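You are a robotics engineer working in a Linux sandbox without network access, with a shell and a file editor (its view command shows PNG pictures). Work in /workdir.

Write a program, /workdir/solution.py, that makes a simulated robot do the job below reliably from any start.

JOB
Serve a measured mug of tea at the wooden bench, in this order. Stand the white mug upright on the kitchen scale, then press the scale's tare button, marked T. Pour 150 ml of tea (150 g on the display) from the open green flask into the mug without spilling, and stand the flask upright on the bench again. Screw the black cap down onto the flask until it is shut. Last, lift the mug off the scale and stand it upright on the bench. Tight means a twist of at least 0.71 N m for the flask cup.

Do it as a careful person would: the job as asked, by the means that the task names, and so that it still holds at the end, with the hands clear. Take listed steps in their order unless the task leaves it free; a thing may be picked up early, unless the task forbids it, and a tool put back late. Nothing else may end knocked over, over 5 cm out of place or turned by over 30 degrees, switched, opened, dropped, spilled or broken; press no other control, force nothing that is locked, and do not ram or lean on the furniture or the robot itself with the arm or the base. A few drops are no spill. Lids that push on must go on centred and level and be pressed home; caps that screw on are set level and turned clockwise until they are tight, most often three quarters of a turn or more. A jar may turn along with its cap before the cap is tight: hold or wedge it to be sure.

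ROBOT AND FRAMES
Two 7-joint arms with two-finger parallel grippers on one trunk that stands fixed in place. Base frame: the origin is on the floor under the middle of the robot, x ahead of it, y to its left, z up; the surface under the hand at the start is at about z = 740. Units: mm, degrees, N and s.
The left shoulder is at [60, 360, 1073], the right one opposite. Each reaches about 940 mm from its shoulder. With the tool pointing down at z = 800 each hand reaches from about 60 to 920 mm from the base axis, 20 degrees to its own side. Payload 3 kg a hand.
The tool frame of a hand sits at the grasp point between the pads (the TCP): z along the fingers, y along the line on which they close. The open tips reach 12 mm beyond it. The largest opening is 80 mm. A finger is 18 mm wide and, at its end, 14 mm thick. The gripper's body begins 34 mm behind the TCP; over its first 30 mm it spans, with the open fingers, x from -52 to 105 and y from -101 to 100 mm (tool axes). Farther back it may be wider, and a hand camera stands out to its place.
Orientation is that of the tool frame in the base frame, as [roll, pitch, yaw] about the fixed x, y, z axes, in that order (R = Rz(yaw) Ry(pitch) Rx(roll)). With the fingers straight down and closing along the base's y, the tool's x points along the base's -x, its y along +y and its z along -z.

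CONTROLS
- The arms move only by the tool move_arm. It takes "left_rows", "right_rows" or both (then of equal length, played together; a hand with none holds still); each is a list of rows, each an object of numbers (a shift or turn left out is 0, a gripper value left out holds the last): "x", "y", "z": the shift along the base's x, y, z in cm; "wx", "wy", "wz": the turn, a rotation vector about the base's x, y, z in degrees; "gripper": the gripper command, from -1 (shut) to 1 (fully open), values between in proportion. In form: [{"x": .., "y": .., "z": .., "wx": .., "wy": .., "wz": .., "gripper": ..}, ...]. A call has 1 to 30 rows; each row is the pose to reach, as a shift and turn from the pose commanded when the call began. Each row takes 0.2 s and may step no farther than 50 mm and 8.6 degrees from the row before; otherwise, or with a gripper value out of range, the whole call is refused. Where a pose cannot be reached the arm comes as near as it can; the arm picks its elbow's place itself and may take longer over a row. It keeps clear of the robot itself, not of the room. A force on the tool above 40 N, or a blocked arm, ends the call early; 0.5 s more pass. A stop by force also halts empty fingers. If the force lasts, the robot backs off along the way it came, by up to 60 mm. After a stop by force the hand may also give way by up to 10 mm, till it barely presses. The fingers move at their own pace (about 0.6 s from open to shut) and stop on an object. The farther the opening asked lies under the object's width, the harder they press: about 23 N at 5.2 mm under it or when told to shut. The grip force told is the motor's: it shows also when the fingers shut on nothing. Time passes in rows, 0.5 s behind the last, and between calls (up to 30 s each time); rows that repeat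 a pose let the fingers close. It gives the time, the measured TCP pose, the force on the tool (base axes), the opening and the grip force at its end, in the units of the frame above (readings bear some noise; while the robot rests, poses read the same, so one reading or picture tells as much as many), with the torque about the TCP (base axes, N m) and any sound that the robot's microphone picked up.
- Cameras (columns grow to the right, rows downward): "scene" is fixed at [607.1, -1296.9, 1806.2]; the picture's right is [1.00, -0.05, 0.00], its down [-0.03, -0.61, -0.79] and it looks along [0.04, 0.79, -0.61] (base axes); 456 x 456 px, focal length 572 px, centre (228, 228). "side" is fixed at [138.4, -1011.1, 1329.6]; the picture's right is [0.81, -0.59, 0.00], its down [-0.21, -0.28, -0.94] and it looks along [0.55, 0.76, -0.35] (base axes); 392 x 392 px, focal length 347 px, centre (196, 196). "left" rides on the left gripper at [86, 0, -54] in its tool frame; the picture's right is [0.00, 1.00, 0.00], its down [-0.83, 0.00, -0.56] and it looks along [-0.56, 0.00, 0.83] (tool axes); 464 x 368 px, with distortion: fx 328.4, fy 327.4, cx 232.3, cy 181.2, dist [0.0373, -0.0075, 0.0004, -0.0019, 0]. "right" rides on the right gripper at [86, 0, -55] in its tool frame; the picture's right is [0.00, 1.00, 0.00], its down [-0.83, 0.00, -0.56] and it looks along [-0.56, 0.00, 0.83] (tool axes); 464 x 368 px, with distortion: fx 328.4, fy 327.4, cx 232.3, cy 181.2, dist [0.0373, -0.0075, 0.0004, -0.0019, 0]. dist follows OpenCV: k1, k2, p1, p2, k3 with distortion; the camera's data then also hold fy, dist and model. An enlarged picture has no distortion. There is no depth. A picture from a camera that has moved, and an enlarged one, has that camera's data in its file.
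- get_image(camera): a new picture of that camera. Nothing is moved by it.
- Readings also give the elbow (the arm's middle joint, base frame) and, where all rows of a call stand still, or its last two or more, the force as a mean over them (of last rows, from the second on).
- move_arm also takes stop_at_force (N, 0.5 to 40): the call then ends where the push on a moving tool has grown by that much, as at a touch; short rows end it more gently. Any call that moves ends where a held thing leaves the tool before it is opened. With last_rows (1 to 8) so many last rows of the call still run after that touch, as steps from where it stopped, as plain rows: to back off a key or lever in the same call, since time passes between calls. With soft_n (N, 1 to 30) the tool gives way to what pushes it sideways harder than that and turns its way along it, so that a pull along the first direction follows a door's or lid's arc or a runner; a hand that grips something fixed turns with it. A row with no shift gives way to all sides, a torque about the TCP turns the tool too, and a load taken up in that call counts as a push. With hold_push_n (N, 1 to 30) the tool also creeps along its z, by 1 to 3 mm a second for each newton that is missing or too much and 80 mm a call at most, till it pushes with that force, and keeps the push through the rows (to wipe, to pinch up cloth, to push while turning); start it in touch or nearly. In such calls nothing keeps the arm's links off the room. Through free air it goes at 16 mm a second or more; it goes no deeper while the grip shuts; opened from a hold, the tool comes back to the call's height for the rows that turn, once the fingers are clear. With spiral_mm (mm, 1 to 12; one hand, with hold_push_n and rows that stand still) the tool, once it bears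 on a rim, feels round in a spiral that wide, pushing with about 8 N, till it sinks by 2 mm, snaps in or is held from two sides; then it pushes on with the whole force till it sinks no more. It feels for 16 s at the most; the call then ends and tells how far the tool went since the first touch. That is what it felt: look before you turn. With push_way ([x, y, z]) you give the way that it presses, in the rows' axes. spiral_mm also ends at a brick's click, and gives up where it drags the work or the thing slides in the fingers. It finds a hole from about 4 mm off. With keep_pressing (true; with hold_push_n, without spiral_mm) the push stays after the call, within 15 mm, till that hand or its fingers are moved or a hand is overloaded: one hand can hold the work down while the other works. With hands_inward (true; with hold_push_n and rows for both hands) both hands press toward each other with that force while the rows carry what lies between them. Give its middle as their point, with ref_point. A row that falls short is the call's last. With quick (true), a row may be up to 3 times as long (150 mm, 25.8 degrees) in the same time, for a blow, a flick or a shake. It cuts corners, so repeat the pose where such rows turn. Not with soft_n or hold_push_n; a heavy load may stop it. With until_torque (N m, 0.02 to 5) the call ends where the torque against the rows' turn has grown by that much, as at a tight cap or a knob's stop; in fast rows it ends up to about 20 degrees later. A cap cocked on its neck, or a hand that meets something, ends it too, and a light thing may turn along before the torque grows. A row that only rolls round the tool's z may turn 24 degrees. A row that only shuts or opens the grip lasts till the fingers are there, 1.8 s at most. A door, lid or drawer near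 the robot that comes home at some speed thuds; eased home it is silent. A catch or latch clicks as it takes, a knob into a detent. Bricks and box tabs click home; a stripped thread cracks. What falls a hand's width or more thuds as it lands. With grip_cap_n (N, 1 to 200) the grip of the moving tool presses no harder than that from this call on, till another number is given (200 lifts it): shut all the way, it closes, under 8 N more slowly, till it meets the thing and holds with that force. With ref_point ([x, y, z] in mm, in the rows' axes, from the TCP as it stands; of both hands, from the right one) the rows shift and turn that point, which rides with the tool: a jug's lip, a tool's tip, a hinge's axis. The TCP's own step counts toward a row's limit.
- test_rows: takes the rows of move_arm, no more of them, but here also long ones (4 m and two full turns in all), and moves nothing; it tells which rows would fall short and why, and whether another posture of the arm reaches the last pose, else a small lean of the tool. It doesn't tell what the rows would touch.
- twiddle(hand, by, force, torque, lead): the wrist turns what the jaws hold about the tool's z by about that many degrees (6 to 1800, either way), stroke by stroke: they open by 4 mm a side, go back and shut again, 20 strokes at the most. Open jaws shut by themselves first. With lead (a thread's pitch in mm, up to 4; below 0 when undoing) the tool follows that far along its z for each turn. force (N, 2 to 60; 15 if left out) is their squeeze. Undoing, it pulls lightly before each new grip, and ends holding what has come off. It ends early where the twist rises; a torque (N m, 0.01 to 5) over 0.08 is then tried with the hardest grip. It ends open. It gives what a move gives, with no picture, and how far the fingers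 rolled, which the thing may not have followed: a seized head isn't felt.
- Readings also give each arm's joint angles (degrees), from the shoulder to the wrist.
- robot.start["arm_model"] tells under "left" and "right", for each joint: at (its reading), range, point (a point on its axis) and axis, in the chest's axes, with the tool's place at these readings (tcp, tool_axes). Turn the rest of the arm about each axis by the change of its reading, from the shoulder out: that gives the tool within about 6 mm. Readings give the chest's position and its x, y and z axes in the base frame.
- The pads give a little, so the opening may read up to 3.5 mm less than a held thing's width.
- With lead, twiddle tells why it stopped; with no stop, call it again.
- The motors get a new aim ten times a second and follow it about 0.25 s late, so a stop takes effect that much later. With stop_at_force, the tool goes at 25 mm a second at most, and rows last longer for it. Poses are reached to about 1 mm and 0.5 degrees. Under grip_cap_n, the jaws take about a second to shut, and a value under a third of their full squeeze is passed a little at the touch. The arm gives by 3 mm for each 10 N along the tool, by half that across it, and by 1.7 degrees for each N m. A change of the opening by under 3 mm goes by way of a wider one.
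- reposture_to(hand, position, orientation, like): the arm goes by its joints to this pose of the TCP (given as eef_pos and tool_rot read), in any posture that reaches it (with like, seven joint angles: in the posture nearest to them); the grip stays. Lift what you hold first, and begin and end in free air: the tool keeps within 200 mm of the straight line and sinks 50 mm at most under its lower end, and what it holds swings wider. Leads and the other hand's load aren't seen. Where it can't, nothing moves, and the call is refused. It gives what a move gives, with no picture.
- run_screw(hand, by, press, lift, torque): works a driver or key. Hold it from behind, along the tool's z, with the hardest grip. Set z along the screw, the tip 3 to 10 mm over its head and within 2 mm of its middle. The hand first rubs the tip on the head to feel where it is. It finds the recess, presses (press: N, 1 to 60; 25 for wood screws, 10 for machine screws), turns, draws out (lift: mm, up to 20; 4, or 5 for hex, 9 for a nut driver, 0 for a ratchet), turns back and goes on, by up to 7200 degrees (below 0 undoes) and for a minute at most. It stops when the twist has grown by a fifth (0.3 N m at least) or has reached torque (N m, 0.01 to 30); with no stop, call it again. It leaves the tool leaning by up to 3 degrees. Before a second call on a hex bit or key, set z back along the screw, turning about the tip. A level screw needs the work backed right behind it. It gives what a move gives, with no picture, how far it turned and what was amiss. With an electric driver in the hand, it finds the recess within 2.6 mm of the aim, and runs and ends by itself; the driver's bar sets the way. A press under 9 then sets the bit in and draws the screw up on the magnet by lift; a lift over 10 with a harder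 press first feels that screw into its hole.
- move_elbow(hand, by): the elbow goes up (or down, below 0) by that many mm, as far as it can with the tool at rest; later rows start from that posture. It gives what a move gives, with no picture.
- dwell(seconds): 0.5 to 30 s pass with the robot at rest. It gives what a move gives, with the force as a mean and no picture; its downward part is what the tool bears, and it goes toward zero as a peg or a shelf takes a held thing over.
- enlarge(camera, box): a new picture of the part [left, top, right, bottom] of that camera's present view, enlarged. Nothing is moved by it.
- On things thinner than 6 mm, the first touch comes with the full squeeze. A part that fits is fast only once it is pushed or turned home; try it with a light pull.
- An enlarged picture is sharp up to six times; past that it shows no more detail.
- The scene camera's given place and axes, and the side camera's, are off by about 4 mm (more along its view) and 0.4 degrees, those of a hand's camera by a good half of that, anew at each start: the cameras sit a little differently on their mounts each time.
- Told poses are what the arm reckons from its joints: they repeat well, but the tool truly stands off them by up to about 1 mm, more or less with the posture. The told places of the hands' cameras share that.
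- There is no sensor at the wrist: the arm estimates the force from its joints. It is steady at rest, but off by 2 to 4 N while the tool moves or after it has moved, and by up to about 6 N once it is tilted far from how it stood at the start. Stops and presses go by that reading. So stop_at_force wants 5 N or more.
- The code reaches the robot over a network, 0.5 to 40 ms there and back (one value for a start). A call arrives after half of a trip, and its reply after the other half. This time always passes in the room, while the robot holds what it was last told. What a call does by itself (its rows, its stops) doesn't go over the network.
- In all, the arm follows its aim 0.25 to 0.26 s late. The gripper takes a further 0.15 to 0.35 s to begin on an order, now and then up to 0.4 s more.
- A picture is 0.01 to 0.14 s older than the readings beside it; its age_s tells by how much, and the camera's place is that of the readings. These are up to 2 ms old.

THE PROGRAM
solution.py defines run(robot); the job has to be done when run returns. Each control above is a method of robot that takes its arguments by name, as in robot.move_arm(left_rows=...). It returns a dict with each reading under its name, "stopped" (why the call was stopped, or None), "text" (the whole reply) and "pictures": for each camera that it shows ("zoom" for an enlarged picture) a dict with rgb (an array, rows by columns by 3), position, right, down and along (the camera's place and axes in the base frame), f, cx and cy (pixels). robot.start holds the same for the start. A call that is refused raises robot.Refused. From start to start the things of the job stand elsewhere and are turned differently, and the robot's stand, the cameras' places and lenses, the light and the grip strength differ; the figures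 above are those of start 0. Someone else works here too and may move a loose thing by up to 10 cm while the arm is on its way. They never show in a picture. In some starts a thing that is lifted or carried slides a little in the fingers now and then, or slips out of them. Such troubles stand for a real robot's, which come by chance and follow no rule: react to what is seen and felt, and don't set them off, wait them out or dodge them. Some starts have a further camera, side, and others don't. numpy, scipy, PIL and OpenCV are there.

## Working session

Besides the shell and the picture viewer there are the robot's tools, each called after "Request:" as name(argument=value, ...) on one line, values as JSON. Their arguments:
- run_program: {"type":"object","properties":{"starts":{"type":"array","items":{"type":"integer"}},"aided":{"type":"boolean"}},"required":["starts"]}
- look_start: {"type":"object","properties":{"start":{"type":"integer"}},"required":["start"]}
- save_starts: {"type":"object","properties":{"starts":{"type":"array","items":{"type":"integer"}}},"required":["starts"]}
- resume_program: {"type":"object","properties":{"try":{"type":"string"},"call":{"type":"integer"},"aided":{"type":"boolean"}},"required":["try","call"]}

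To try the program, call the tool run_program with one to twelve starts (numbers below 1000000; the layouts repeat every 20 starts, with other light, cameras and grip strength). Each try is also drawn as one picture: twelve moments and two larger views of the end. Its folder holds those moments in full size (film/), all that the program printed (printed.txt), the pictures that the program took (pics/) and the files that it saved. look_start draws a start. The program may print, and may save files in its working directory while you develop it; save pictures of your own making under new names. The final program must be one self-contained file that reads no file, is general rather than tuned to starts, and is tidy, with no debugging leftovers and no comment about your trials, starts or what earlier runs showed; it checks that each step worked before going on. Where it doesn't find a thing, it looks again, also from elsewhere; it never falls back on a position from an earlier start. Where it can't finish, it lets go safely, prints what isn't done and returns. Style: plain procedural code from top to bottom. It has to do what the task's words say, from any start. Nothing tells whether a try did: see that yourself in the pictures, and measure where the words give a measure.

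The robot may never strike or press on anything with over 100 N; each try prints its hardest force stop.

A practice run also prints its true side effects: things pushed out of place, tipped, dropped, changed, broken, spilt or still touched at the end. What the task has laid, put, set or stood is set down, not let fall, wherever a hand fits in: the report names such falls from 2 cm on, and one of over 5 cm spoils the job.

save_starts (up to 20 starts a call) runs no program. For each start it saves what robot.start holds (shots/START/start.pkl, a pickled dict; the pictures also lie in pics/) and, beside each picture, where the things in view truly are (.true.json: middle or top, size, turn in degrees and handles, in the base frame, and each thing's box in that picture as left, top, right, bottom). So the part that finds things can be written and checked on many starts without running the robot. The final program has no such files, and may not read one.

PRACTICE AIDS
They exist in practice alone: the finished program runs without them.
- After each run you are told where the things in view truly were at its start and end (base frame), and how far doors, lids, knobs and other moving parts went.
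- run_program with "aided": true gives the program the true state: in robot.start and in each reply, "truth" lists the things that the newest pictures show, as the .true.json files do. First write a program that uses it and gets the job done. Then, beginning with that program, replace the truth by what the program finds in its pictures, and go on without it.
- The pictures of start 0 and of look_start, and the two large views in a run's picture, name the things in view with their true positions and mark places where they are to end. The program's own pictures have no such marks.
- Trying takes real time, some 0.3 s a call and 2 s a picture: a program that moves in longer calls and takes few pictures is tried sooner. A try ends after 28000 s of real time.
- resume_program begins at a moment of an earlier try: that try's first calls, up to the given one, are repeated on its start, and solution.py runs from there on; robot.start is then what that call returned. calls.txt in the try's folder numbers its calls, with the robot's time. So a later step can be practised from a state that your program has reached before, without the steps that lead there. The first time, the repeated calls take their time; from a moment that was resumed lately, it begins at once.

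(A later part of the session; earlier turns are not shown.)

```bash
cd /workdir && cat src/c_fake.py && cat src/d_plan.py
```

```text
# ---- temporary perception from truth
import pickle
exec(r'''
__LIB__
''', _L := {})
TRUTH = {}
def see(robot, camera):
    r = robot.get_image(camera=camera)
    return r['pictures'][camera]
def true_foot(name):
    key = {'mug': 'mug', 'flask': 'vacuum flask', 'mouth': 'vacuum flask', 'cap': 'flask cup'}[name]
    t = TRUTH[key]; p = np.array(t['centre'], float)
    if name == 'mug':
        p -= 19 * toward(t['yaw']); p[2] = PAN if p[2] > 797 else BENCH; world['handle'] = t['yaw']
    elif name == 'cap':
        p[2] -= 33
    else:
        p[2] = BENCH
    return p
def survey(robot):
    for c in ('left', 'right') + (() if world else ('scene',)): see(robot, c)
    for n in ('mug', 'flask', 'cap'): world[n] = true_foot(n)
    world['scale'] = np.array(TRUTH['kitchen scale pan']['top'], float); world['scale turn'] = 0
    b = np.array(TRUTH['side bench'].get('top', TRUTH['side bench'].get('centre')))[:2]; world['bench'] = b - [280, 580], b + [280, 580]
def first_look(robot):
    for h in HANDS: glide_on(robot, h, lookout(h))
    survey(robot)
def confirm(robot, hand, name):
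    see(robot, hand)
    if name == 'scale': return
    k = 'flask' if name == 'mouth' else name
    p = true_foot(name); d = apart(p, world[k]); world[k] = p
    if d > 15: raise Trouble('the %s has been moved by %d' % (name, d))
def is_on_pan():
    return apart(world['mug'], world['scale']) < 34
def read_display(robot):
    p, R = pose_of('right'); pic = dict(position=p + R.apply([86, 0, -55]), right=R.apply([0, 1, 0]), down=R.apply([-.83, 0, -.56]), along=R.apply([-.56, 0, .83]), f=328.4, cx=232, cy=181)
    c = _L['px'](pic, on_scale(DISPLAY))
    s = _L['read'](robot, [int(c[0] - 60), int(c[1] - 48), int(c[0] + 60), int(c[1] + 48)], on_scale(DISPLAY))
    LOGF.write('   read %r tip %.1f t %.1f\n' % (s, np.degrees(np.arccos(pose_of('left')[1].as_matrix()[2, 0])), state['clock']))
    return int(s[:-1]) if s[-1:] == 'g' and s[:-1].isdigit() else None

# ---------------------------------------------------------------- grips and places

def rim_pose(foot, heading, side, lean):
    """Fingers astride the mug's wall, on the left (side 1) or right (side -1) of the heading."""
    along = toward(heading) * (5 * np.sin(np.radians(lean)))[..., None]
    return above((foot + 37 * toward(heading + 90 * side) - along, tool(heading, lean)), RIM_GRIP + lean / 8)


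def body_pose(foot, heading, height):
    """Level fingers round the flask's body."""
    return foot + height * UP - 5 * toward(heading), level(heading)


def pour_pose(tip, heading, foot_rise, hand_rise):
    """The flask tipped toward the mug, with its lip over the mug once the tea can reach it."""
    turn = level(heading, tip)
    lip = turn.apply([MOUTH - POUR_GRIP, 25, 5])
    place = world['mug'] + toward(heading + 90) * (14 + np.interp(tip, [0, 30, 50, 60], [115, 50, 10, 0])) - lip
    for_foot = 27 + POUR_GRIP * np.cos(np.radians(tip)) + 38 * np.sin(np.radians(tip)) + foot_rise
    place[..., 2] = PAN + np.maximum(np.maximum(for_foot, 127 + hand_rise), 122 - lip[..., 2])
    return place, turn


def button_pose(heading, lean):
    """The lowest edge of the shut fingers on the tare button."""
    turn = tool(heading, lean)
    edge = np.stack(np.broadcast_arrays(np.minimum(lean, 7), 0, 12), -1)
    return on_scale(BUTTON) - turn.apply(edge), turn


def plan_mug(spots, spot_costs):
    """How to take the mug and where to set it down: heading, side, lean, spot and heading there."""
    index, first, side, lean, second = grid(range(len(spots)), range(-80, 81, 20), (1, -1),
                                            (0, 10, 20, 28, 36), range(-45, 46, 15)).T
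    goals = spots[index.astype(int)]
    cost = spot_costs[index.astype(int)] + (lean / 15) ** 2 + (first / 60) ** 2 + (second / 45) ** 2
    first += bearing(world['mug'] - shoulder('right'))
    second += bearing(goals - shoulder('right'))
    cost += 4 * np.maximum(60 - abs(wrap(world['handle'] - first - 90 * side)), 0)
    to_button = wrap(world['handle'] + second - first - bearing(on_scale(BUTTON) - goals))
    cost += (goals[:, 2] > BENCH) * 8 * np.maximum(1 - abs(to_button) / 70, 0)
    take, put = rim_pose(world['mug'], first, side, lean), rim_pose(goals, second, side, lean)
    taking, joints = strain('right', [back(take, 70), take], DOWN_POSTURE, ('mug',), 36)
    putting, _ = strain('right', [above(take, 45), above(put, 30)], joints, ('mug', 'handle'), 36, MUG_LOAD, parts=3)
    best = cheapest(cost + 0.5 * taking + putting, 'carry the mug')
    return first[best], side[best], lean[best], goals[best], second[best]


def plan_press():
    heading, lean = grid(range(-30, 91, 15), range(10, 51, 8)).T
    press = button_pose(heading, lean)
    cost, _ = strain('right', [above(press, 60), press], DOWN_POSTURE, gap=0)
    best = cheapest(cost + (lean / 25) ** 2, 'press the tare button')
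    return heading[best], lean[best]


def plan_watch(attempt):
    """A view of the display from the front right, out of the left arm's way and of the window's glare."""
    heading, elevation, distance = grid((30, 45, 60, 75), (44, 52, 60), (320, 380, 440)).T
    pose = view(on_scale(DISPLAY), heading, elevation, distance)
    cost, _ = strain('right', [pose], DOWN_POSTURE)
    wanted = (45, 30, 60)[attempt % 3]
    best = cheapest(cost + ((heading - wanted) / 10) ** 2 + ((elevation - 52) / 6) ** 2 + ((distance - 380) / 50) ** 2,
                    'watch the display')
    return pose[0][best], pose[1][best]


def body_costs(hand, feet, slant, height):
    """Cost and heading of gripping the flask at each foot, slanting inward from the line to the shoulder."""
    heading = bearing(feet - shoulder(hand)) + SIDE[hand] * slant
    pose = body_pose(feet, heading, height)
    start, _ = solve(hand, ready(hand), LEVEL_POSTURE[None], 30)
    route = [above(back(pose, 95), 130), back(pose, 95), pose]
    cost, _ = strain(hand, route, start, ('flask',), alone=True)
    return cost + ((slant - 40) / 20) ** 2, heading


def plan_body_grip(hand, height):
    cost, heading = body_costs(hand, world['flask'], np.arange(-20, 111, 5.0), height)
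    return heading[cheapest(cost, 'grip the flask')]


def plan_pour():
    """The hand's heading while it pours, and how far the flask's foot and the hand must rise to clear the cap."""
    styles = grid(range(-6, 25, 6), (0, 25, 50), (0, 12, 25, 40))
    route = [pour_pose(tip, *styles.T) for tip in (0, 30, 60, 90)]
    cost, _ = strain('left', route, joints_of('left'), ('flask', 'mug', 'handle'), 74, FLASK_LOAD, parts=3, alone=True)
    return styles[cheapest(cost + (((styles - [16, 0, 0]) / [8, 30, 10]) ** 2).sum(1), 'pour')]


def plan_stand():
    """A place for the flask where the right hand can steady it and the left can put the cap on."""
    spots = grid(range(440, 781, 20), range(-100, 341, 20), [BENCH])
    room = spot_room(spots, ('flask',))
    spots, room = spots[room > 55], room[room > 55]
    slants = np.arange(20, 81, 15.0)
    feet, slant = np.repeat(spots, len(slants), 0), np.tile(slants, len(spots))
    leaving, heading = body_costs('left', feet, slant, POUR_GRIP)
    holding, _ = body_costs('right', feet, slant, HOLD_GRIP)
    capping, _ = strain('left', [(spots + 330 * UP, tool(bearing(spots - shoulder('left'))))], DOWN_POSTURE,
                        ('flask',), alone=True)
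    from_cap = off_line(world['cap'], spots, spots - [300, 0, 0])
    from_mug_arm = off_line(spots, shoulder('right'), world['mug'])
    cost = (holding.reshape(len(spots), -1).min(1) + capping + (np.maximum(90 - room, 0) / 15) ** 2
            + (np.maximum(230 - from_cap, 0) / 20) ** 2 + (np.maximum(260 - from_mug_arm, 0) / 30) ** 2
            + apart(spots, pose_of('left')[0]) / 200)
    best = cheapest(np.repeat(cost, len(slants)) + leaving, 'stand the flask')
    return feet[best], heading[best]


def plan_cap():
    slant = np.arange(-90, 91, 15.0)
    heading = bearing(world['cap'] - shoulder('left')) + slant
    pose = world['cap'] + CAP_GRIP * UP + 0 * toward(heading), tool(heading)
    cost, _ = strain('left', [above(pose, 100), pose], DOWN_POSTURE, ('cap',))
    return heading[cheapest(cost + (slant / 50) ** 2, 'take the cap')]


def bench_spots():
    """Some free places for the mug, near the scale and toward the right arm, with their costs."""
    spots = grid(range(400, 861, 40), range(-600, 1, 40), [BENCH])
    cost = ((np.maximum(130 - spot_room(spots, ('mug', 'handle')), 0) / 6) ** 2 + apart(spots, world['mug']) / 100
            + (np.maximum(abs(apart(spots, shoulder('right')) - 630) - 80, 0) / 30) ** 2)
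    order = cost.argsort()[:3]
    return spots[order], cost[order]


def pan_spots():
    """The middle of the pan and places a little nearer, for a scale at the end of the arm's reach."""
    nearer = np.array([0.0, 12, 24])
    return world['scale'] - np.outer(nearer, toward(bearing(world['scale'] - shoulder('right')))), (nearer / 9) ** 2
```

```bash
cd /workdir && cat src/e_job.py && cat src/z_dbg.py
```

```text
# ---------------------------------------------------------------- handling

def take(robot, hand, name, pose, widths):
    """Ease the open fingers round the thing and shut them; the opening tells whether it is there."""
    if glide(robot, hand, pose, step=5, stop_at_force=8) and np.linalg.norm(pose_of(hand)[0] - pose[0]) > 4:
        raise Trouble('the fingers met the %s on their way in' % name)
    width = grip(robot, hand, -1)
    if not widths[0] < width < widths[1]:
        raise Trouble('the grip on the %s is %.0f mm wide' % (name, width))


def lift(robot, hand, name, pose, by):
    held[hand] = name, pose
    move(robot, hand, above(pose, by), step=12)


def set_down(robot, hand, pose):
    """Lower the load until it stands, let go and draw the fingers clear."""
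    height = np.inf
    while height - pose_of(hand)[0][2] > 4 and pose_of(hand)[0][2] > pose[0][2] + 3:
        height = pose_of(hand)[0][2]
        if not glide(robot, hand, above(pose, -10), step=4, stop_at_force=6):
            raise Trouble('nothing bears the ' + held[hand][0])
    let_go(robot, hand)


def let_go(robot, hand):
    astride = state[hand + '_grip_width'] < 40
    grip(robot, hand, -0.1 if astride else 1)
    held.pop(hand, None)
    glide_on(robot, hand, back(pose_of(hand), 80), step=14)


def carry_mug(robot, spots):
    """Pinch the mug's wall with the right hand and stand the mug on the best of the spots."""
    heading, side, lean, goal, goal_heading = plan_mug(*spots)
    travel(robot, 'right', back(rim_pose(world['mug'], heading, side, lean), 85), gripper=1)
    confirm(robot, 'right', 'mug')
    pinch, put = rim_pose(world['mug'], heading, side, lean), rim_pose(goal, goal_heading, side, lean)
    move(robot, 'right', back(pinch, 40), step=15, gripper=-0.1)
    take(robot, 'right', 'mug', pinch, (2, 12))
    lift(robot, 'right', 'mug', pinch, PAN + 25 - world['mug'][2])
    move(robot, 'right', above(put, PAN + 25 - goal[2]), step=18, turn=4, within=1.5)
    set_down(robot, 'right', put)
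    world['mug'], world['handle'] = goal, world['handle'] + goal_heading - heading
    grip(robot, 'right', 1)
    confirm(robot, 'right', 'mug')


def grip_flask(robot, hand, height):
    """Close level fingers round the standing flask, looking again as they near it."""
    heading = plan_body_grip(hand, height)
    swing(robot, hand, ready(hand), LEVEL_POSTURE)
    travel(robot, hand, back(body_pose(world['flask'], heading, height), 100), gripper=1)
    confirm(robot, hand, 'flask')
    move(robot, hand, back(body_pose(world['flask'], heading, height), 55), step=15, within=1)
    confirm(robot, hand, 'flask')
    pose = body_pose(world['flask'], heading, height)
    move(robot, hand, back(pose, 45), within=0.6)
    take(robot, hand, 'flask', pose, (70, 78))
    return pose


def stand_flask(robot):
    foot, heading = plan_stand()
    pose = body_pose(foot, heading, POUR_GRIP)
    travel(robot, 'left', above(pose, 45), FLASK_LOAD, ('flask',), step=18, turn=3)
    set_down(robot, 'left', pose)
    world['flask'] = foot
    confirm(robot, 'left', 'flask')
    park(robot, 'left')


def watch_display(robot):
    """Aim the right camera at the display and return what it shows."""
    for attempt in range(3):
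        travel(robot, 'right', plan_watch(attempt), gripper=1)
        grams = read_display(robot)
        if grams is not None:
            return grams
    raise Trouble('the display cannot be read')


def steady_reading(robot):
    grams = None
    for _ in range(6):
        call(robot.dwell, seconds=0.5)
        before, grams = grams, read_display(robot)
        if grams is not None and grams == before:
            return grams
    raise Trouble('the display does not settle')


def run_tea(robot, style, tip, grams):
    """Tip the flask on in small steps so that the flow eases off toward the portion. Returns the last tip."""
    clock, rate, step, unread = state['clock'], 0.0, 0.0, 0
    while grams + 0.7 * rate < PORTION - 0.5 and unread < 2:
        wanted = np.clip((PORTION - grams) / 4 - 2, 2, 10)
        step = np.clip(0.5 * (np.cbrt(wanted) - np.cbrt(rate)) + 0.023 * wanted - 0.4 * step, -1, 0.8)
        step = 0 if unread else 1.5 if grams < 2 else step
        if tip > 110:
            raise Trouble('the flask is empty at %d g' % grams)
        glide_on(robot, 'left', pour_pose(tip + step, *style), start=pour_pose(tip, *style))
        tip += step
        reading = read_display(robot)
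        unread = unread + 1 if reading is None else 0
        if not unread:
            rate = 0.45 * rate + 0.55 * max(reading - grams, 0) / (state['clock'] - clock)
            grams, clock = reading, state['clock']
    return tip


def screw_on(robot, seat):
    """Lower the cap over the neck and turn it clockwise until it is tight."""
    glide(robot, 'left', above(seat, -6), step=4, stop_at_force=7)
    if pose_of('left')[0][2] > seat[0][2] + 25:
        call(robot.move_arm, left_rows=[{}] * 4, hold_push_n=10, spiral_mm=5)
    call(robot.move_arm, left_rows=[{}] * 6, hold_push_n=10)
    if pose_of('left')[0][2] > seat[0][2] + 12 or state['left_grip_width'] < 60:
        raise Trouble('the cap does not go over the neck')
    call(robot.move_arm, left_rows=[{'wz': 8.0 * k} for k in range(1, 6)], hold_push_n=8)
    call(robot.move_arm, left_rows=[{'wz': -8.0 * k} for k in range(1, 21)], hold_push_n=8, until_torque=TIGHT)
    held.pop('left')
    world['cap'] = world['flask'] + (MOUTH - 54) * UP
    tighten(robot)


def tighten(robot):
    """Turn the cap on until the twist rises, then grip it afresh and feel that it holds that twist."""
    for _ in range(3):
        reply = call(robot.twiddle, hand='left', by=720, force=23, torque=TIGHT, lead=3)
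        print('TW', reply['stopped'], reply['fingers rolled'])
        grip(robot, 'left', -1)
        slack, twists = state['left_torque'][2], []
        while len(twists) < 6 and max(twists, default=0) < TIGHT:
            call(robot.move_arm, left_rows=[{'wz': -1.0}, {'wz': -1.0}])
            twists.append(state['left_torque'][2] - slack)
        print('TQ', slack, twists)
        grip(robot, 'left', 1)
        if max(twists) >= TIGHT:
            return
    raise Trouble('the cap does not get tight')


# ---------------------------------------------------------------- the steps

def mug_on_scale(robot):
    if not is_on_pan():
        carry_mug(robot, pan_spots())
    grams = watch_display(robot)
    if grams < 50 or not is_on_pan():
        raise Trouble('the scale does not bear the mug')


def tare(robot):
    confirm(robot, 'right', 'scale')
    heading, lean = plan_press()
    press = button_pose(heading, lean)
    travel(robot, 'right', above(press, 40), gripper=-1)
    move(robot, 'right', above(press, 12), step=10, within=1)
    glide(robot, 'right', above(press, -7), step=2, stop_at_force=6)
    move(robot, 'right', above(press, 60))
    watch_display(robot)
    if abs(steady_reading(robot)) > 1:
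        raise Trouble('the display is not at zero')
    park(robot, 'right')


def pour(robot):
    survey(robot)
    lift(robot, 'left', 'flask', grip_flask(robot, 'left', POUR_GRIP), 45)
    style = plan_pour()
    travel(robot, 'left', pour_pose(0, *style), FLASK_LOAD, ('flask',), step=18, turn=3)
    world['flask'] = pose_of('left')[0] - POUR_GRIP * UP
    grams = watch_display(robot)
    confirm(robot, 'right', 'mug')
    see(robot, 'left')
    tip = 60
    try:
        for angle in (20, 40, tip):
            move(robot, 'left', pour_pose(angle, *style), step=15, turn=4)
        see(robot, 'left'); see(robot, 'right')
        for _ in range(5):
            if grams >= PORTION - 3:
                break
            move(robot, 'left', pour_pose(tip, *style), turn=0.7)
            tip = run_tea(robot, style, tip, grams) - 1.5
            move(robot, 'left', pour_pose(tip - 4, *style))
            grams = steady_reading(robot)
            print('POURED', grams, tip)
    finally:
        for angle in (50, 25, 0):
            glide(robot, 'left', pour_pose(angle, *style), step=15, turn=4)
    world['tea'] = steady_reading(robot)
    park(robot, 'right')
    stand_flask(robot)
    if world['tea'] < PORTION - 3:
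        raise Trouble('the mug holds %d g' % world['tea'])


def close_flask(robot):
    survey(robot)
    grip_flask(robot, 'right', HOLD_GRIP)
    turn = tool(bearing(world['flask'] - shoulder('left')))
    travel(robot, 'left', (world['flask'] + (MOUTH + 70) * UP, turn), gripper=1)
    confirm(robot, 'left', 'mouth')
    heading = plan_cap()
    travel(robot, 'left', (world['cap'] + (66 + 70) * UP, tool(heading)))
    confirm(robot, 'left', 'cap')
    pose = world['cap'] + CAP_GRIP * UP, tool(heading)
    move(robot, 'left', above(pose, 40), step=15, within=0.5)
    take(robot, 'left', 'cap', pose, (64, 77))
    see(robot, 'left')
    lift(robot, 'left', 'cap', pose, 30)
    seat = world['flask'] + (MOUTH - 50 + CAP_GRIP) * UP, turn
    travel(robot, 'left', above(seat, 75), CAP_LOAD, ('cap',), step=22, within=0.5)
    see(robot, 'left')
    screw_on(robot, seat)
    let_go(robot, 'left')
    see(robot, 'left')
    let_go(robot, 'right')
    see(robot, 'right')
    park(robot, 'left')
    park(robot, 'right')


def mug_on_bench(robot):
    survey(robot)
    if world['mug'][2] > BENCH:
        carry_mug(robot, bench_spots())
    park(robot, 'right')


def clear_hands(robot):
    """Set down what the hands hold where it was taken, and bring them up."""
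    for hand in HANDS:
        if hand in held and state[hand + '_grip_width'] > 2:
            name, home = held[hand]
            load = {'mug': MUG_LOAD, 'flask': FLASK_LOAD, 'cap': CAP_LOAD}[name]
            glide_on(robot, hand, above(pose_of(hand), 70 if name == 'cap' else 15), step=12)
            travel(robot, hand, above(home, 45), load, (name, 'handle'), step=18, turn=4)
            set_down(robot, hand, home)
        elif pose_of(hand)[0][2] < BENCH + 300:
            let_go(robot, hand)
        held.pop(hand, None)
    for hand in HANDS:
        park(robot, hand)


def run(robot):
    state.update(robot.start)
    steps = [(first_look, 'find the things'), (mug_on_scale, 'stand the mug on the scale'), (tare, 'tare the scale'),
             (pour, 'pour the tea'), (close_flask, 'screw the cap on'), (mug_on_bench, 'stand the mug on the bench')]
    for number, (step, aim) in enumerate(steps):
        for attempt in range(4):
            try:
                if attempt:
                    clear_hands(robot)
                    survey(robot)
                step(robot)
                break
            except (Trouble, robot.Refused) as trouble:
                print('While trying to %s: %s.' % (aim, trouble))
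        else:
            try:
                clear_hands(robot)
            except (Trouble, robot.Refused) as trouble:
                print('While letting go: %s.' % trouble)
            print('Not done: %s.' % '; '.join(aim for _, aim in steps[number:]))
            return
    print('Done: %d g of tea served, flask shut.' % world['tea'])

# ================= development wrapper
import pickle, sys as _sys, time as _time
LOGF = open('log.txt', 'w'); TRUTH = globals().get('TRUTH', {}); _PICS = []; _LAST = {}
_KEY = {'mug': 'mug', 'flask': 'vacuum flask', 'cap': 'flask cup'}
class _Spy:
    def __init__(s, r): s._r = r; s.start = r.start; s.Refused = r.Refused; s.n = 0; s.note(r.start)
    def note(s, r):
        T = {t['name']: t for t in r.get('truth', [])}; TRUTH.update(T); return T
    def __getattr__(s, name):
        f = getattr(s._r, name)
        def g(**kw):
            fr = _sys._getframe(1); st = []
            while fr and fr.f_code.co_name not in ('_run', 'run'):
                if fr.f_code.co_name not in ('call', 'glide', 'glide_on', 'see', 'g', '<lambda>', '<listcomp>', '<dictcomp>'): st.append(fr.f_code.co_name)
                fr = fr.f_back
            r = f(**kw); s.n += 1; T = s.note(r); where = '/'.join(st[::-1])
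            if name in ('get_image', 'enlarge'):
                _PICS.append(dict(n=s.n, pic=list(r['pictures'].values())[0] if name == 'get_image' or s.n % 4 == 0 else None, cam=kw['camera'], kind=name, where=where, truth=T, world=dict(world), shift=dict(lens_shift), held=list(held),
                                  state={k: v for k, v in state.items() if k.startswith(HANDS)}))
                if name == 'get_image': LOGF.write('%d pic %s %s\n' % (s.n, kw['camera'], where))
            else:
                h = kw.get('hand') or ('left' if 'left_rows' in kw else 'right'); fm = lambda v: ','.join('%.0f' % a for a in v)
                line = '%d %.0fs %s %s p=%s F=%s w=%.1f q=%s' % (s.n, r['clock'], where, h[0], fm(r[h + '_eef_pos']), fm(r[h + '_wrist_force']), r[h + '_grip_width'], fm(r[h + '_joint angles']))
                if h in held and _KEY[held[h][0]] in T:
                    t = T[_KEY[held[h][0]]]; R = Rotation.from_euler('xyz', r[h + '_tool_rot'], degrees=True)
                    line += ' IN=%s tilt=%s' % (fm(R.inv().apply(np.array(t['centre']) - r[h + '_eef_pos'])), t.get('tilt'))
                for k, v in r.items():
                    if v and (k in ('stopped', 'heard') or not (k.startswith(('left_', 'right_', 'chest')) or 'joints allow' in k or k in ('text', 'clock', 'truth', 'pictures'))): line += ' [%s: %s]' % (k, str(v)[:150])
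                line += ''.join(' {%s}' % l for l in r['text'].splitlines() if ':' not in l and l.strip())
                LOGF.write(line + '\n')
            for k, n in list(_KEY.items()) + [('scale', 'kitchen scale pan')]:
                if n in T:
                    p = np.array(T[n].get('centre', T[n].get('top')), float)
                    if k in _LAST and k not in [v[0] for v in held.values()] and np.linalg.norm(p - _LAST[k]) > 4: LOGF.write('   JUMP %s %s -> %s yaw %s tilt %s\n' % (k, _LAST[k], p, T[n].get('yaw'), T[n].get('tilt')))
                    _LAST[k] = p
            LOGF.flush(); return r
        return g
_run = run
def run(robot):
    import builtins
    def pr(*a):
        builtins.print(*a); LOGF.write('PRINT ' + ' '.join(map(str, a)) + '\n')
    globals()['print'] = pr
    try: _run(_Spy(robot))
    finally: pickle.dump(_PICS, open('pics.pkl', 'wb')); LOGF.close()
```

```bash
cd /workdir && cat vis0.py && cat c1.py && cat lib1.py && cat data.py && cat ed.py && cat mont.py
```

```text
import numpy as np, cv2
from scipy.spatial.transform import Rotation as Rot
def project(pic, P):
    d = np.asarray(P, float) - pic['position']
    z = np.maximum(d @ pic['along'], 1.0)
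    x, y = d @ pic['right'] / z, d @ pic['down'] / z
    if 'dist' in pic:
        k1, k2, p1, p2 = pic['dist'][:4]
        r = np.minimum(x * x + y * y, 2.0)
        g = 1 + k1 * r + k2 * r * r
        x, y = x * g + 2 * p1 * x * y + p2 * (r + 2 * x * x), y * g + p1 * (r + 2 * y * y) + 2 * p2 * x * y
    return np.stack([pic['cx'] + pic['f'] * x, pic['cy'] + pic.get('fy', pic['f']) * y], -1) - 0.5
def sample(im, uv):
    q = np.clip(uv, -9, 999).astype(np.float32).reshape(len(uv), -1, 2)
    out = cv2.remap(im, q[..., 0], q[..., 1], cv2.INTER_LINEAR, borderMode=cv2.BORDER_CONSTANT, borderValue=(np.nan,)*4)
    return out.reshape(uv.shape[:-1] + im.shape[2:])
def tone(pic):
    return cv2.GaussianBlur(pic['rgb'].astype(np.float32), (0, 0), 0.7)
def outline(pic, foot, profile, n=160):
    a = np.radians(np.arange(0, 360, 4))
    P = np.vstack([np.c_[r * np.cos(a), r * np.sin(a), np.full(len(a), h)] for r, h in profile]) + foot
    uv = project(pic, P)
    k = cv2.convexHull(uv.astype(np.float32), returnPoints=False).ravel()
    k = np.r_[k, k[0]]
    s = np.r_[0, np.cumsum(np.linalg.norm(np.diff(uv[k], axis=0), axis=1))]
    at = lambda t: np.stack([np.interp(t, s, P[k, i], period=s[-1]) for i in range(3)], -1)
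    t = np.linspace(0, s[-1], n, endpoint=False)
    d = project(pic, at(t + 0.5)) - project(pic, at(t - 0.5))
    return at(t), np.c_[d[:, 1], -d[:, 0]] / np.linalg.norm(d, axis=1)[:, None]
def snap(pic, P, N, ways, reach, bright=False, grow=False):
    im = tone(pic); t = np.arange(-reach, reach + 0.1, 0.5)
    uv = project(pic, P)
    line = uv[:, None] + N[:, None] * t[:, None]
    step = sample(im, line + N[:, None]) - sample(im, line - N[:, None])
    g = np.maximum(step.mean(-1), 0) if bright else np.linalg.norm(step, axis=-1)
    seen = np.isfinite(g).all(1); g = np.nan_to_num(g)
    k = np.clip(g.argmax(1), 1, len(t) - 2); i = np.arange(len(P))
    a, b, c = g[i, k - 1], g[i, k], g[i, k + 1]
    off = t[k] + 0.25 * np.clip((a - c) / np.minimum(a - 2 * b + c, -1e-3), -2, 2)
    J = np.stack([((project(pic, P + w) - uv) * N).sum(1) for w in ways]+([np.ones(len(P))] if grow else []), 1)
    w0 = seen * np.clip((b - 6) / 15, 0, 1); w = w0
    for scale in (reach, reach / 2, 1.5, 1.0, 0.7, 0.7):
        x = np.linalg.solve(J.T @ (J * w[:, None]) + 1e-3 * np.eye(J.shape[1]), J.T @ (w * off))
        res = off - J @ x
        w = w0 / (1 + (res / scale) ** 2) ** 2
    return x, (w0 * (np.abs(res) < 1.2)).sum() / max(seen.sum(), 1), res, w0
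def sweep(pic, P, N, shifts, bright=False):
    im = tone(pic)
    uv = project(pic, P[None] + shifts[:, None])
    step = sample(im, uv + 1.5*N) - sample(im, uv - 1.5*N)
    g = np.maximum(step.mean(-1), 0) if bright else np.linalg.norm(step, axis=-1)
    return shifts[np.sqrt(np.nan_to_num(g)).sum(1).argmax()]
def grid(*axes): return np.stack(np.meshgrid(*axes, indexing='ij'), -1).reshape(-1, len(axes)).astype(float)
from vis0 import *; import pickle, sys
from PIL import Image
np.set_printoptions(precision=2,suppress=True,linewidth=200)
def toolpic(pic,S,h):
    p=np.array(S[h+'_eef_pos']); R=Rot.from_euler('xyz',S[h+'_tool_rot'],degrees=True).as_matrix()
    c=dict(pic); c['position']=R.T@(pic['position']-p)
    for k in('right','down','along'): c[k]=R.T@pic[k]
    return c
SEG=np.array([[[9,48,-4],[9,48,9]],[[7,47,-6],[-6,47,-6]]],float)
def fingers(c,SEG):
    P=[];N=[]
    for s in(1,-1):
        for a,b in SEG*[1,s,1]:
            P.append(np.linspace(a,b,20)); d=project(c,b)-project(c,a); n=np.array([d[1],-d[0]])/np.linalg.norm(d)
            N.append(np.tile(n*np.sign(n[0])*s,(20,1)))
    P=np.vstack(P);N=np.vstack(N); r=np.arange(-7,7.1,1)
    sh=sweep(c,P,N,grid(r,r,r),True)
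    for reach in(4,2.5):
        x,q,res,w=snap(c,P+sh,N,np.eye(3),reach,True); sh=sh+x
    return sh,q,res,P+sh
if __name__=='__main__':
    out=[];RES=[];ims=[]
    for s in range(20):
        S=pickle.load(open(f'shots/{s}/start.pkl','rb'))
        for h in('left','right'):
            c=toolpic(S['pictures'][h],S,h); sh,q,res,P=fingers(c,SEG); out.append(np.r_[sh,q]); RES.append(res)
            if s<4:
                im=cv2.resize(c['rgb'],None,fx=2,fy=2)
                for p in project(c,P): cv2.circle(im,(int(p[0]*2+1),int(p[1]*2+1)),1,(255,0,0),-1)
                ims.append(im[520:])
    out=np.array(out); print(out.reshape(-1,8)); print(out.mean(0),out.std(0)); print(np.median(RES,0).reshape(4,20)[:,::3]); print(np.std(RES,0).reshape(4,20)[:,::3])
    Image.fromarray(np.vstack(ims[:4])).save('pics/m.png')
import numpy as np, pickle, time
from scipy.spatial.transform import Rotation as Rot
from PIL import Image
ST={}
def note(r):
    ST.update({k:v for k,v in r.items() if k not in('pictures',)}); return r
def pose(h):
    return np.array(ST[h+'_eef_pos'],float),Rot.from_euler('xyz',ST[h+'_tool_rot'],degrees=True).as_matrix()
def rows_to(h,p,R,step=35,turn=7,grip=None):
    p0,R0=pose(h); d=np.array(p)-p0; w=np.degrees(Rot.from_matrix(R@R0.T).as_rotvec())
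    n=max(1,int(np.ceil(max(np.linalg.norm(d)/step,np.linalg.norm(w)/turn))))
    rows=[]
    for i in range(1,n+1):
        f=i/n; r=dict(zip(['x','y','z','wx','wy','wz'],[float(v) for v in np.r_[d*f/10,w*f]]))
        if grip is not None: r['gripper']=grip
        rows.append(r)
    return rows
def go(robot,h,p,R=None,step=35,turn=7,grip=None,**kw):
    if R is None: R=pose(h)[1]
    while True:
        rows=rows_to(h,p,R,step,turn,grip)
        r=note(robot.move_arm(**{h+'_rows':rows[:30]},**kw))
        if len(rows)<=30 or r['stopped']: return r
def grip(robot,h,g,n=3,**kw):
    return note(robot.move_arm(**{h+'_rows':[{'gripper':g}]*n},**kw))
def show(h,tag=''):
    print(tag,h,'t',ST['clock'],'p',ST[h+'_eef_pos'],'r',ST[h+'_tool_rot'],'F',ST[h+'_wrist_force'],'T',ST[h+'_torque'],'w',ST[h+'_grip_width'],ST[h+'_finger_force'],'q',ST[h+'_joint angles'],'stop',ST.get('stopped'))
def down(yaw=0,pitch=0):
    return (Rot.from_euler('z',yaw,degrees=True)*Rot.from_euler('y',pitch,degrees=True)).as_matrix()@np.diag([-1.,1,-1])
def side(yaw,up=1):
    z=np.array([np.cos(np.radians(yaw)),np.sin(np.radians(yaw)),0]); x=np.array([0,0,up*1.0])
    return np.c_[x,np.cross(z,x),z]
def eul(R): return [float(v) for v in Rot.from_matrix(R).as_euler('xyz',degrees=True)]
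def truth(r): return {t['name']:t for t in r['truth']}
Z=np.array([0,0,1.])
def u(d): return np.array([np.cos(np.radians(d)),np.sin(np.radians(d)),0])
def rv(a,deg): return Rot.from_rotvec(np.array(a,float)/np.linalg.norm(a)*np.radians(deg)).as_matrix()
def lean(head,tilt): return down(head,-tilt)
def settle(robot,h,p,R,**kw):
    r=go(robot,h,p,R,**kw)
    for k in range(2):
        if np.linalg.norm(pose(h)[0]-p)<0.4: break
        r=go(robot,h,p,R)
    return r
def tr(r,*names):
    T=truth(r)
    for n in names:
        if n in T: print('    TRUE',n,T[n].get('centre'),'yaw',T[n].get('yaw'),'tilt',T[n].get('tilt'),{k:v for k,v in T[n].items() if k not in('name','centre','yaw','tilt','size','box','handles')})
def extra(r):
    for k,v in r.items():
        if not(k.startswith(('left_','right_','chest')) or k in('text','clock','truth','pictures','stopped')): print('    EXTRA',k,v)
def axis(r):
    t=truth(r)['mug']; return np.r_[np.array(t['centre'][:2]),0]-19*u(t['yaw']),t['yaw']
def px(pic,P):
    d=P-pic['position']; return np.array([pic['cx']+pic['f']*(d@pic['right'])/(d@pic['along']),pic['cy']+pic['f']*(d@pic['down'])/(d@pic['along'])])
def view(target,head,elev,dist):
    R=lean(head,56-elev); c=target-dist*(R@[-0.56,0,0.83]); return c-R@[86,0,-54],R
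def pour_pose(m,th,psi,hg=135):
    d=u(psi-90); r=rv(np.cross(Z,d),th); lip=(253-hg)*Z+5*u(psi)+25*d
    L=m-14*d-d*np.interp(th,[0,30,50,60],[115,50,10,0]); p=L-r@lip
    t=np.radians(th); p[2]=max(785+hg*np.cos(t)+38*np.sin(t),885,880-(r@lip)[2])
    return p,r@side(psi)
import numpy as np, cv2
from scipy.spatial.transform import Rotation as Rot
def project(pic, P):
    d = np.asarray(P, float) - pic['position']
    z = np.maximum(d @ pic['along'], 1.0)
    x, y = d @ pic['right'] / z, d @ pic['down'] / z
    if 'dist' in pic:
        k1, k2, p1, p2 = pic['dist'][:4]
        r = np.minimum(x * x + y * y, 2.0)
        g = 1 + k1 * r + k2 * r * r
        x, y = x * g + 2 * p1 * x * y + p2 * (r + 2 * x * x), y * g + p1 * (r + 2 * y * y) + 2 * p2 * x * y
    return np.stack([pic['cx'] + pic['f'] * x, pic['cy'] + pic.get('fy', pic['f']) * y], -1) - 0.5
def sample(im, uv):
    q = np.clip(uv, -9, 999).astype(np.float32).reshape(len(uv), -1, 2)
    out = cv2.remap(im, q[..., 0], q[..., 1], cv2.INTER_LINEAR, borderMode=cv2.BORDER_CONSTANT, borderValue=(np.nan,)*4)
    return out.reshape(uv.shape[:-1] + im.shape[2:])
def tone(pic):
    return cv2.GaussianBlur(pic['rgb'].astype(np.float32), (0, 0), 0.7)
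def outline(pic, foot, profile, n=160):
    a = np.radians(np.arange(0, 360, 4))
    P = np.vstack([np.c_[r * np.cos(a), r * np.sin(a), np.full(len(a), h)] for r, h in profile]) + foot
    uv = project(pic, P)
    k = cv2.convexHull(uv.astype(np.float32), returnPoints=False).ravel()
    k = np.r_[k, k[0]]
    s = np.r_[0, np.cumsum(np.linalg.norm(np.diff(uv[k], axis=0), axis=1))]
    at = lambda t: np.stack([np.interp(t, s, P[k, i], period=s[-1]) for i in range(3)], -1)
    t = np.linspace(0, s[-1], n, endpoint=False)
    d = project(pic, at(t + 0.5)) - project(pic, at(t - 0.5))
    return at(t), np.c_[d[:, 1], -d[:, 0]] / np.linalg.norm(d, axis=1)[:, None]
def snap(pic, P, N, ways, reach, bright=False, grow=False):
    im = tone(pic); t = np.arange(-reach, reach + 0.1, 0.5)
    uv = project(pic, P)
    line = uv[:, None] + N[:, None] * t[:, None]
    step = sample(im, line + N[:, None]) - sample(im, line - N[:, None])
    g = np.maximum(step.mean(-1), 0) if bright else np.linalg.norm(step, axis=-1)
    seen = np.isfinite(g).all(1); g = np.nan_to_num(g)
    k = np.clip(g.argmax(1), 1, len(t) - 2); i = np.arange(len(P))
    a, b, c = g[i, k - 1], g[i, k], g[i, k + 1]
    off = t[k] + 0.25 * np.clip((a - c) / np.minimum(a - 2 * b + c, -1e-3), -2, 2)
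    J = np.stack([((project(pic, P + w) - uv) * N).sum(1) for w in ways]+([np.ones(len(P))] if grow else []), 1)
    w0 = seen * np.clip((b - 6) / 15, 0, 1); w = w0
    for scale in (reach, reach / 2, 1.5, 1.0, 0.7, 0.7):
        x = np.linalg.solve(J.T @ (J * w[:, None]) + 1e-3 * np.eye(J.shape[1]), J.T @ (w * off))
        res = off - J @ x
        w = w0 / (1 + (res / scale) ** 2) ** 2
    return x, (w0 * (np.abs(res) < 1.2)).sum() / max(seen.sum(), 1), res, w0
def sweep(pic, P, N, shifts, bright=False):
    im = tone(pic)
    uv = project(pic, P[None] + shifts[:, None])
    step = sample(im, uv + 1.5*N) - sample(im, uv - 1.5*N)
    g = np.maximum(step.mean(-1), 0) if bright else np.linalg.norm(step, axis=-1)
    return shifts[np.sqrt(np.nan_to_num(g)).sum(1).argmax()]
def grid(*axes): return np.stack(np.meshgrid(*axes, indexing='ij'), -1).reshape(-1, len(axes)).astype(float)
def glyphs(pic, lcd, yaw=0.0):
    c, s = np.cos(np.radians(yaw)), np.sin(np.radians(yaw))
    g = grid(np.arange(20, -20, -0.25), np.arange(38, -38, -0.25), [0]) @ np.array([[c, s, 0], [-s, c, 0], [0, 0, 1]])
    im = np.nan_to_num(sample(tone(pic), project(pic, lcd + g.reshape(160, 304, 3))))
    green = cv2.blur(im[..., 1] - (im[..., 0] + im[..., 2]) / 2, (244, 98))
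    _, _, _, (x, y) = cv2.minMaxLoc(green[49:-49, 122:-122])
    im = im[y + 3:y + 94, x + 6:x + 238].mean(2)
    paper = cv2.blur(cv2.morphologyEx(im, cv2.MORPH_CLOSE, np.ones((25, 25))), (15, 15))
    ink = 1 - im / np.maximum(paper, 1)
    ink = np.clip(ink / max(np.percentile(ink, 97), 0.1), 0, 1)
    n, lab, st, _ = cv2.connectedComponentsWithStats((ink > 0.55).astype(np.uint8))
    out = []
    for x, y, w, h, area in sorted(st[1:].tolist()):
        if area > 80:
            for part in np.array_split(ink[y:y + h, x:x + w], max(round(w / h / 0.8), 1), axis=1):
                out.append((x, y, w, h, cv2.resize(part, (6, 9), interpolation=cv2.INTER_AREA)))
    return out, ink
DIG={
    '0': '168861 594494 770077 860068 860068 860068 770077 495494 158851',
    '1': '148710 678810 417810 007810 007810 007810 007810 227822 888888',
    '2': '168861 694496 440078 000286 002882 038720 287100 794333 888888',
    '3': '168861 684596 330087 002484 008961 001387 430068 784487 278872',
    '4': '001870 006980 028680 064580 371580 741581 898998 222682 000481',
    '5': '588884 682221 670100 787861 785596 110078 320078 783496 278861',
    '6': '048861 395495 671011 864651 886596 870078 780068 495386 158862',
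    '7': '899988 333387 000482 001860 005820 018600 039400 059200 068100',
    '8': '168861 683395 770186 484483 278871 771187 860078 782286 268862',
    '9': '168851 684495 870077 870078 695598 167568 120077 684594 178850',
    'g': '278657 682288 860068 860058 871078 497678 034258 462176 168762',
}
def read(robot,box,lcd):
    pic=robot.enlarge(camera='right',box=box)['pictures']['zoom']
    G,_=glyphs(pic,lcd); s=''
    for g in G: s+=min(DIG,key=lambda k:((np.array([int(c) for c in DIG[k].replace(' ','')])/9-g[4].ravel())**2).sum())
    return s
import pickle,glob,numpy as np
def u(d): return np.array([np.cos(np.radians(d)),np.sin(np.radians(d)),0])
def truths(T):
    o={}
    if 'mug' in T:
        t=T['mug']; p=np.array(t['centre'])-19*u(t['yaw']); p[2]-=47; o['mug']=p; o['handle']=t['yaw']
    if 'vacuum flask' in T: o['flask']=np.array(T['vacuum flask']['centre'])-[0,0,126]
    if 'flask cup' in T: o['cap']=np.array(T['flask cup']['centre'])-[0,0,33]
    if 'kitchen scale pan' in T: o['scale']=np.array(T['kitchen scale pan']['top'])
    elif 'kitchen scale' in T: o['scale']=np.array(T['kitchen scale']['centre'])+[18,0,9]
    if 'side bench' in T: o['bench']=np.array(T['side bench']['top'])
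    return o
def items(pat='runs/01[3-9]_*'):
    for d in sorted(glob.glob(pat)):
        try: P=pickle.load(open(d+'/pics.pkl','rb'))
        except Exception: continue
        for it in P:
            if it.get('pic') is not None: it['run']=d[5:]; it['T']=truths(it['truth']); yield it
def sub(f,*pairs):
    s=open('/workdir/src/'+f).read()
    for a,b in zip(pairs[::2],pairs[1::2]):
        assert s.count(a)==1,(f,a,s.count(a)); s=s.replace(a,b)
    open('/workdir/src/'+f,'w').write(s)
def redo(f,name,text):
    import re
    s=open('/workdir/src/'+f).read()
    m=re.search(r'^def '+name+r'\(.*?(?=^\n\n|\Z)',s,re.S|re.M); assert m,name
    open('/workdir/src/'+f,'w').write(s[:m.start()]+text.lstrip('\n')+s[m.end():])
import sys
from PIL import Image, ImageDraw
out=sys.argv[1]; cols=int(sys.argv[2]); sc=float(sys.argv[3]); fs=sys.argv[4:]
ims=[Image.open(f).convert('RGB') for f in fs]
ims=[i.resize((int(i.width*sc),int(i.height*sc)),Image.LANCZOS) for i in ims]
w=max(i.width for i in ims);h=max(i.height for i in ims)
M=Image.new('RGB',(w*cols,h*((len(ims)+cols-1)//cols)))
for k,i in enumerate(ims):
    ImageDraw.Draw(i).text((2,2),fs[k][-22:],fill=(255,255,0)); M.paste(i,((k%cols)*w,(k//cols)*h))
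M.save(out)
```

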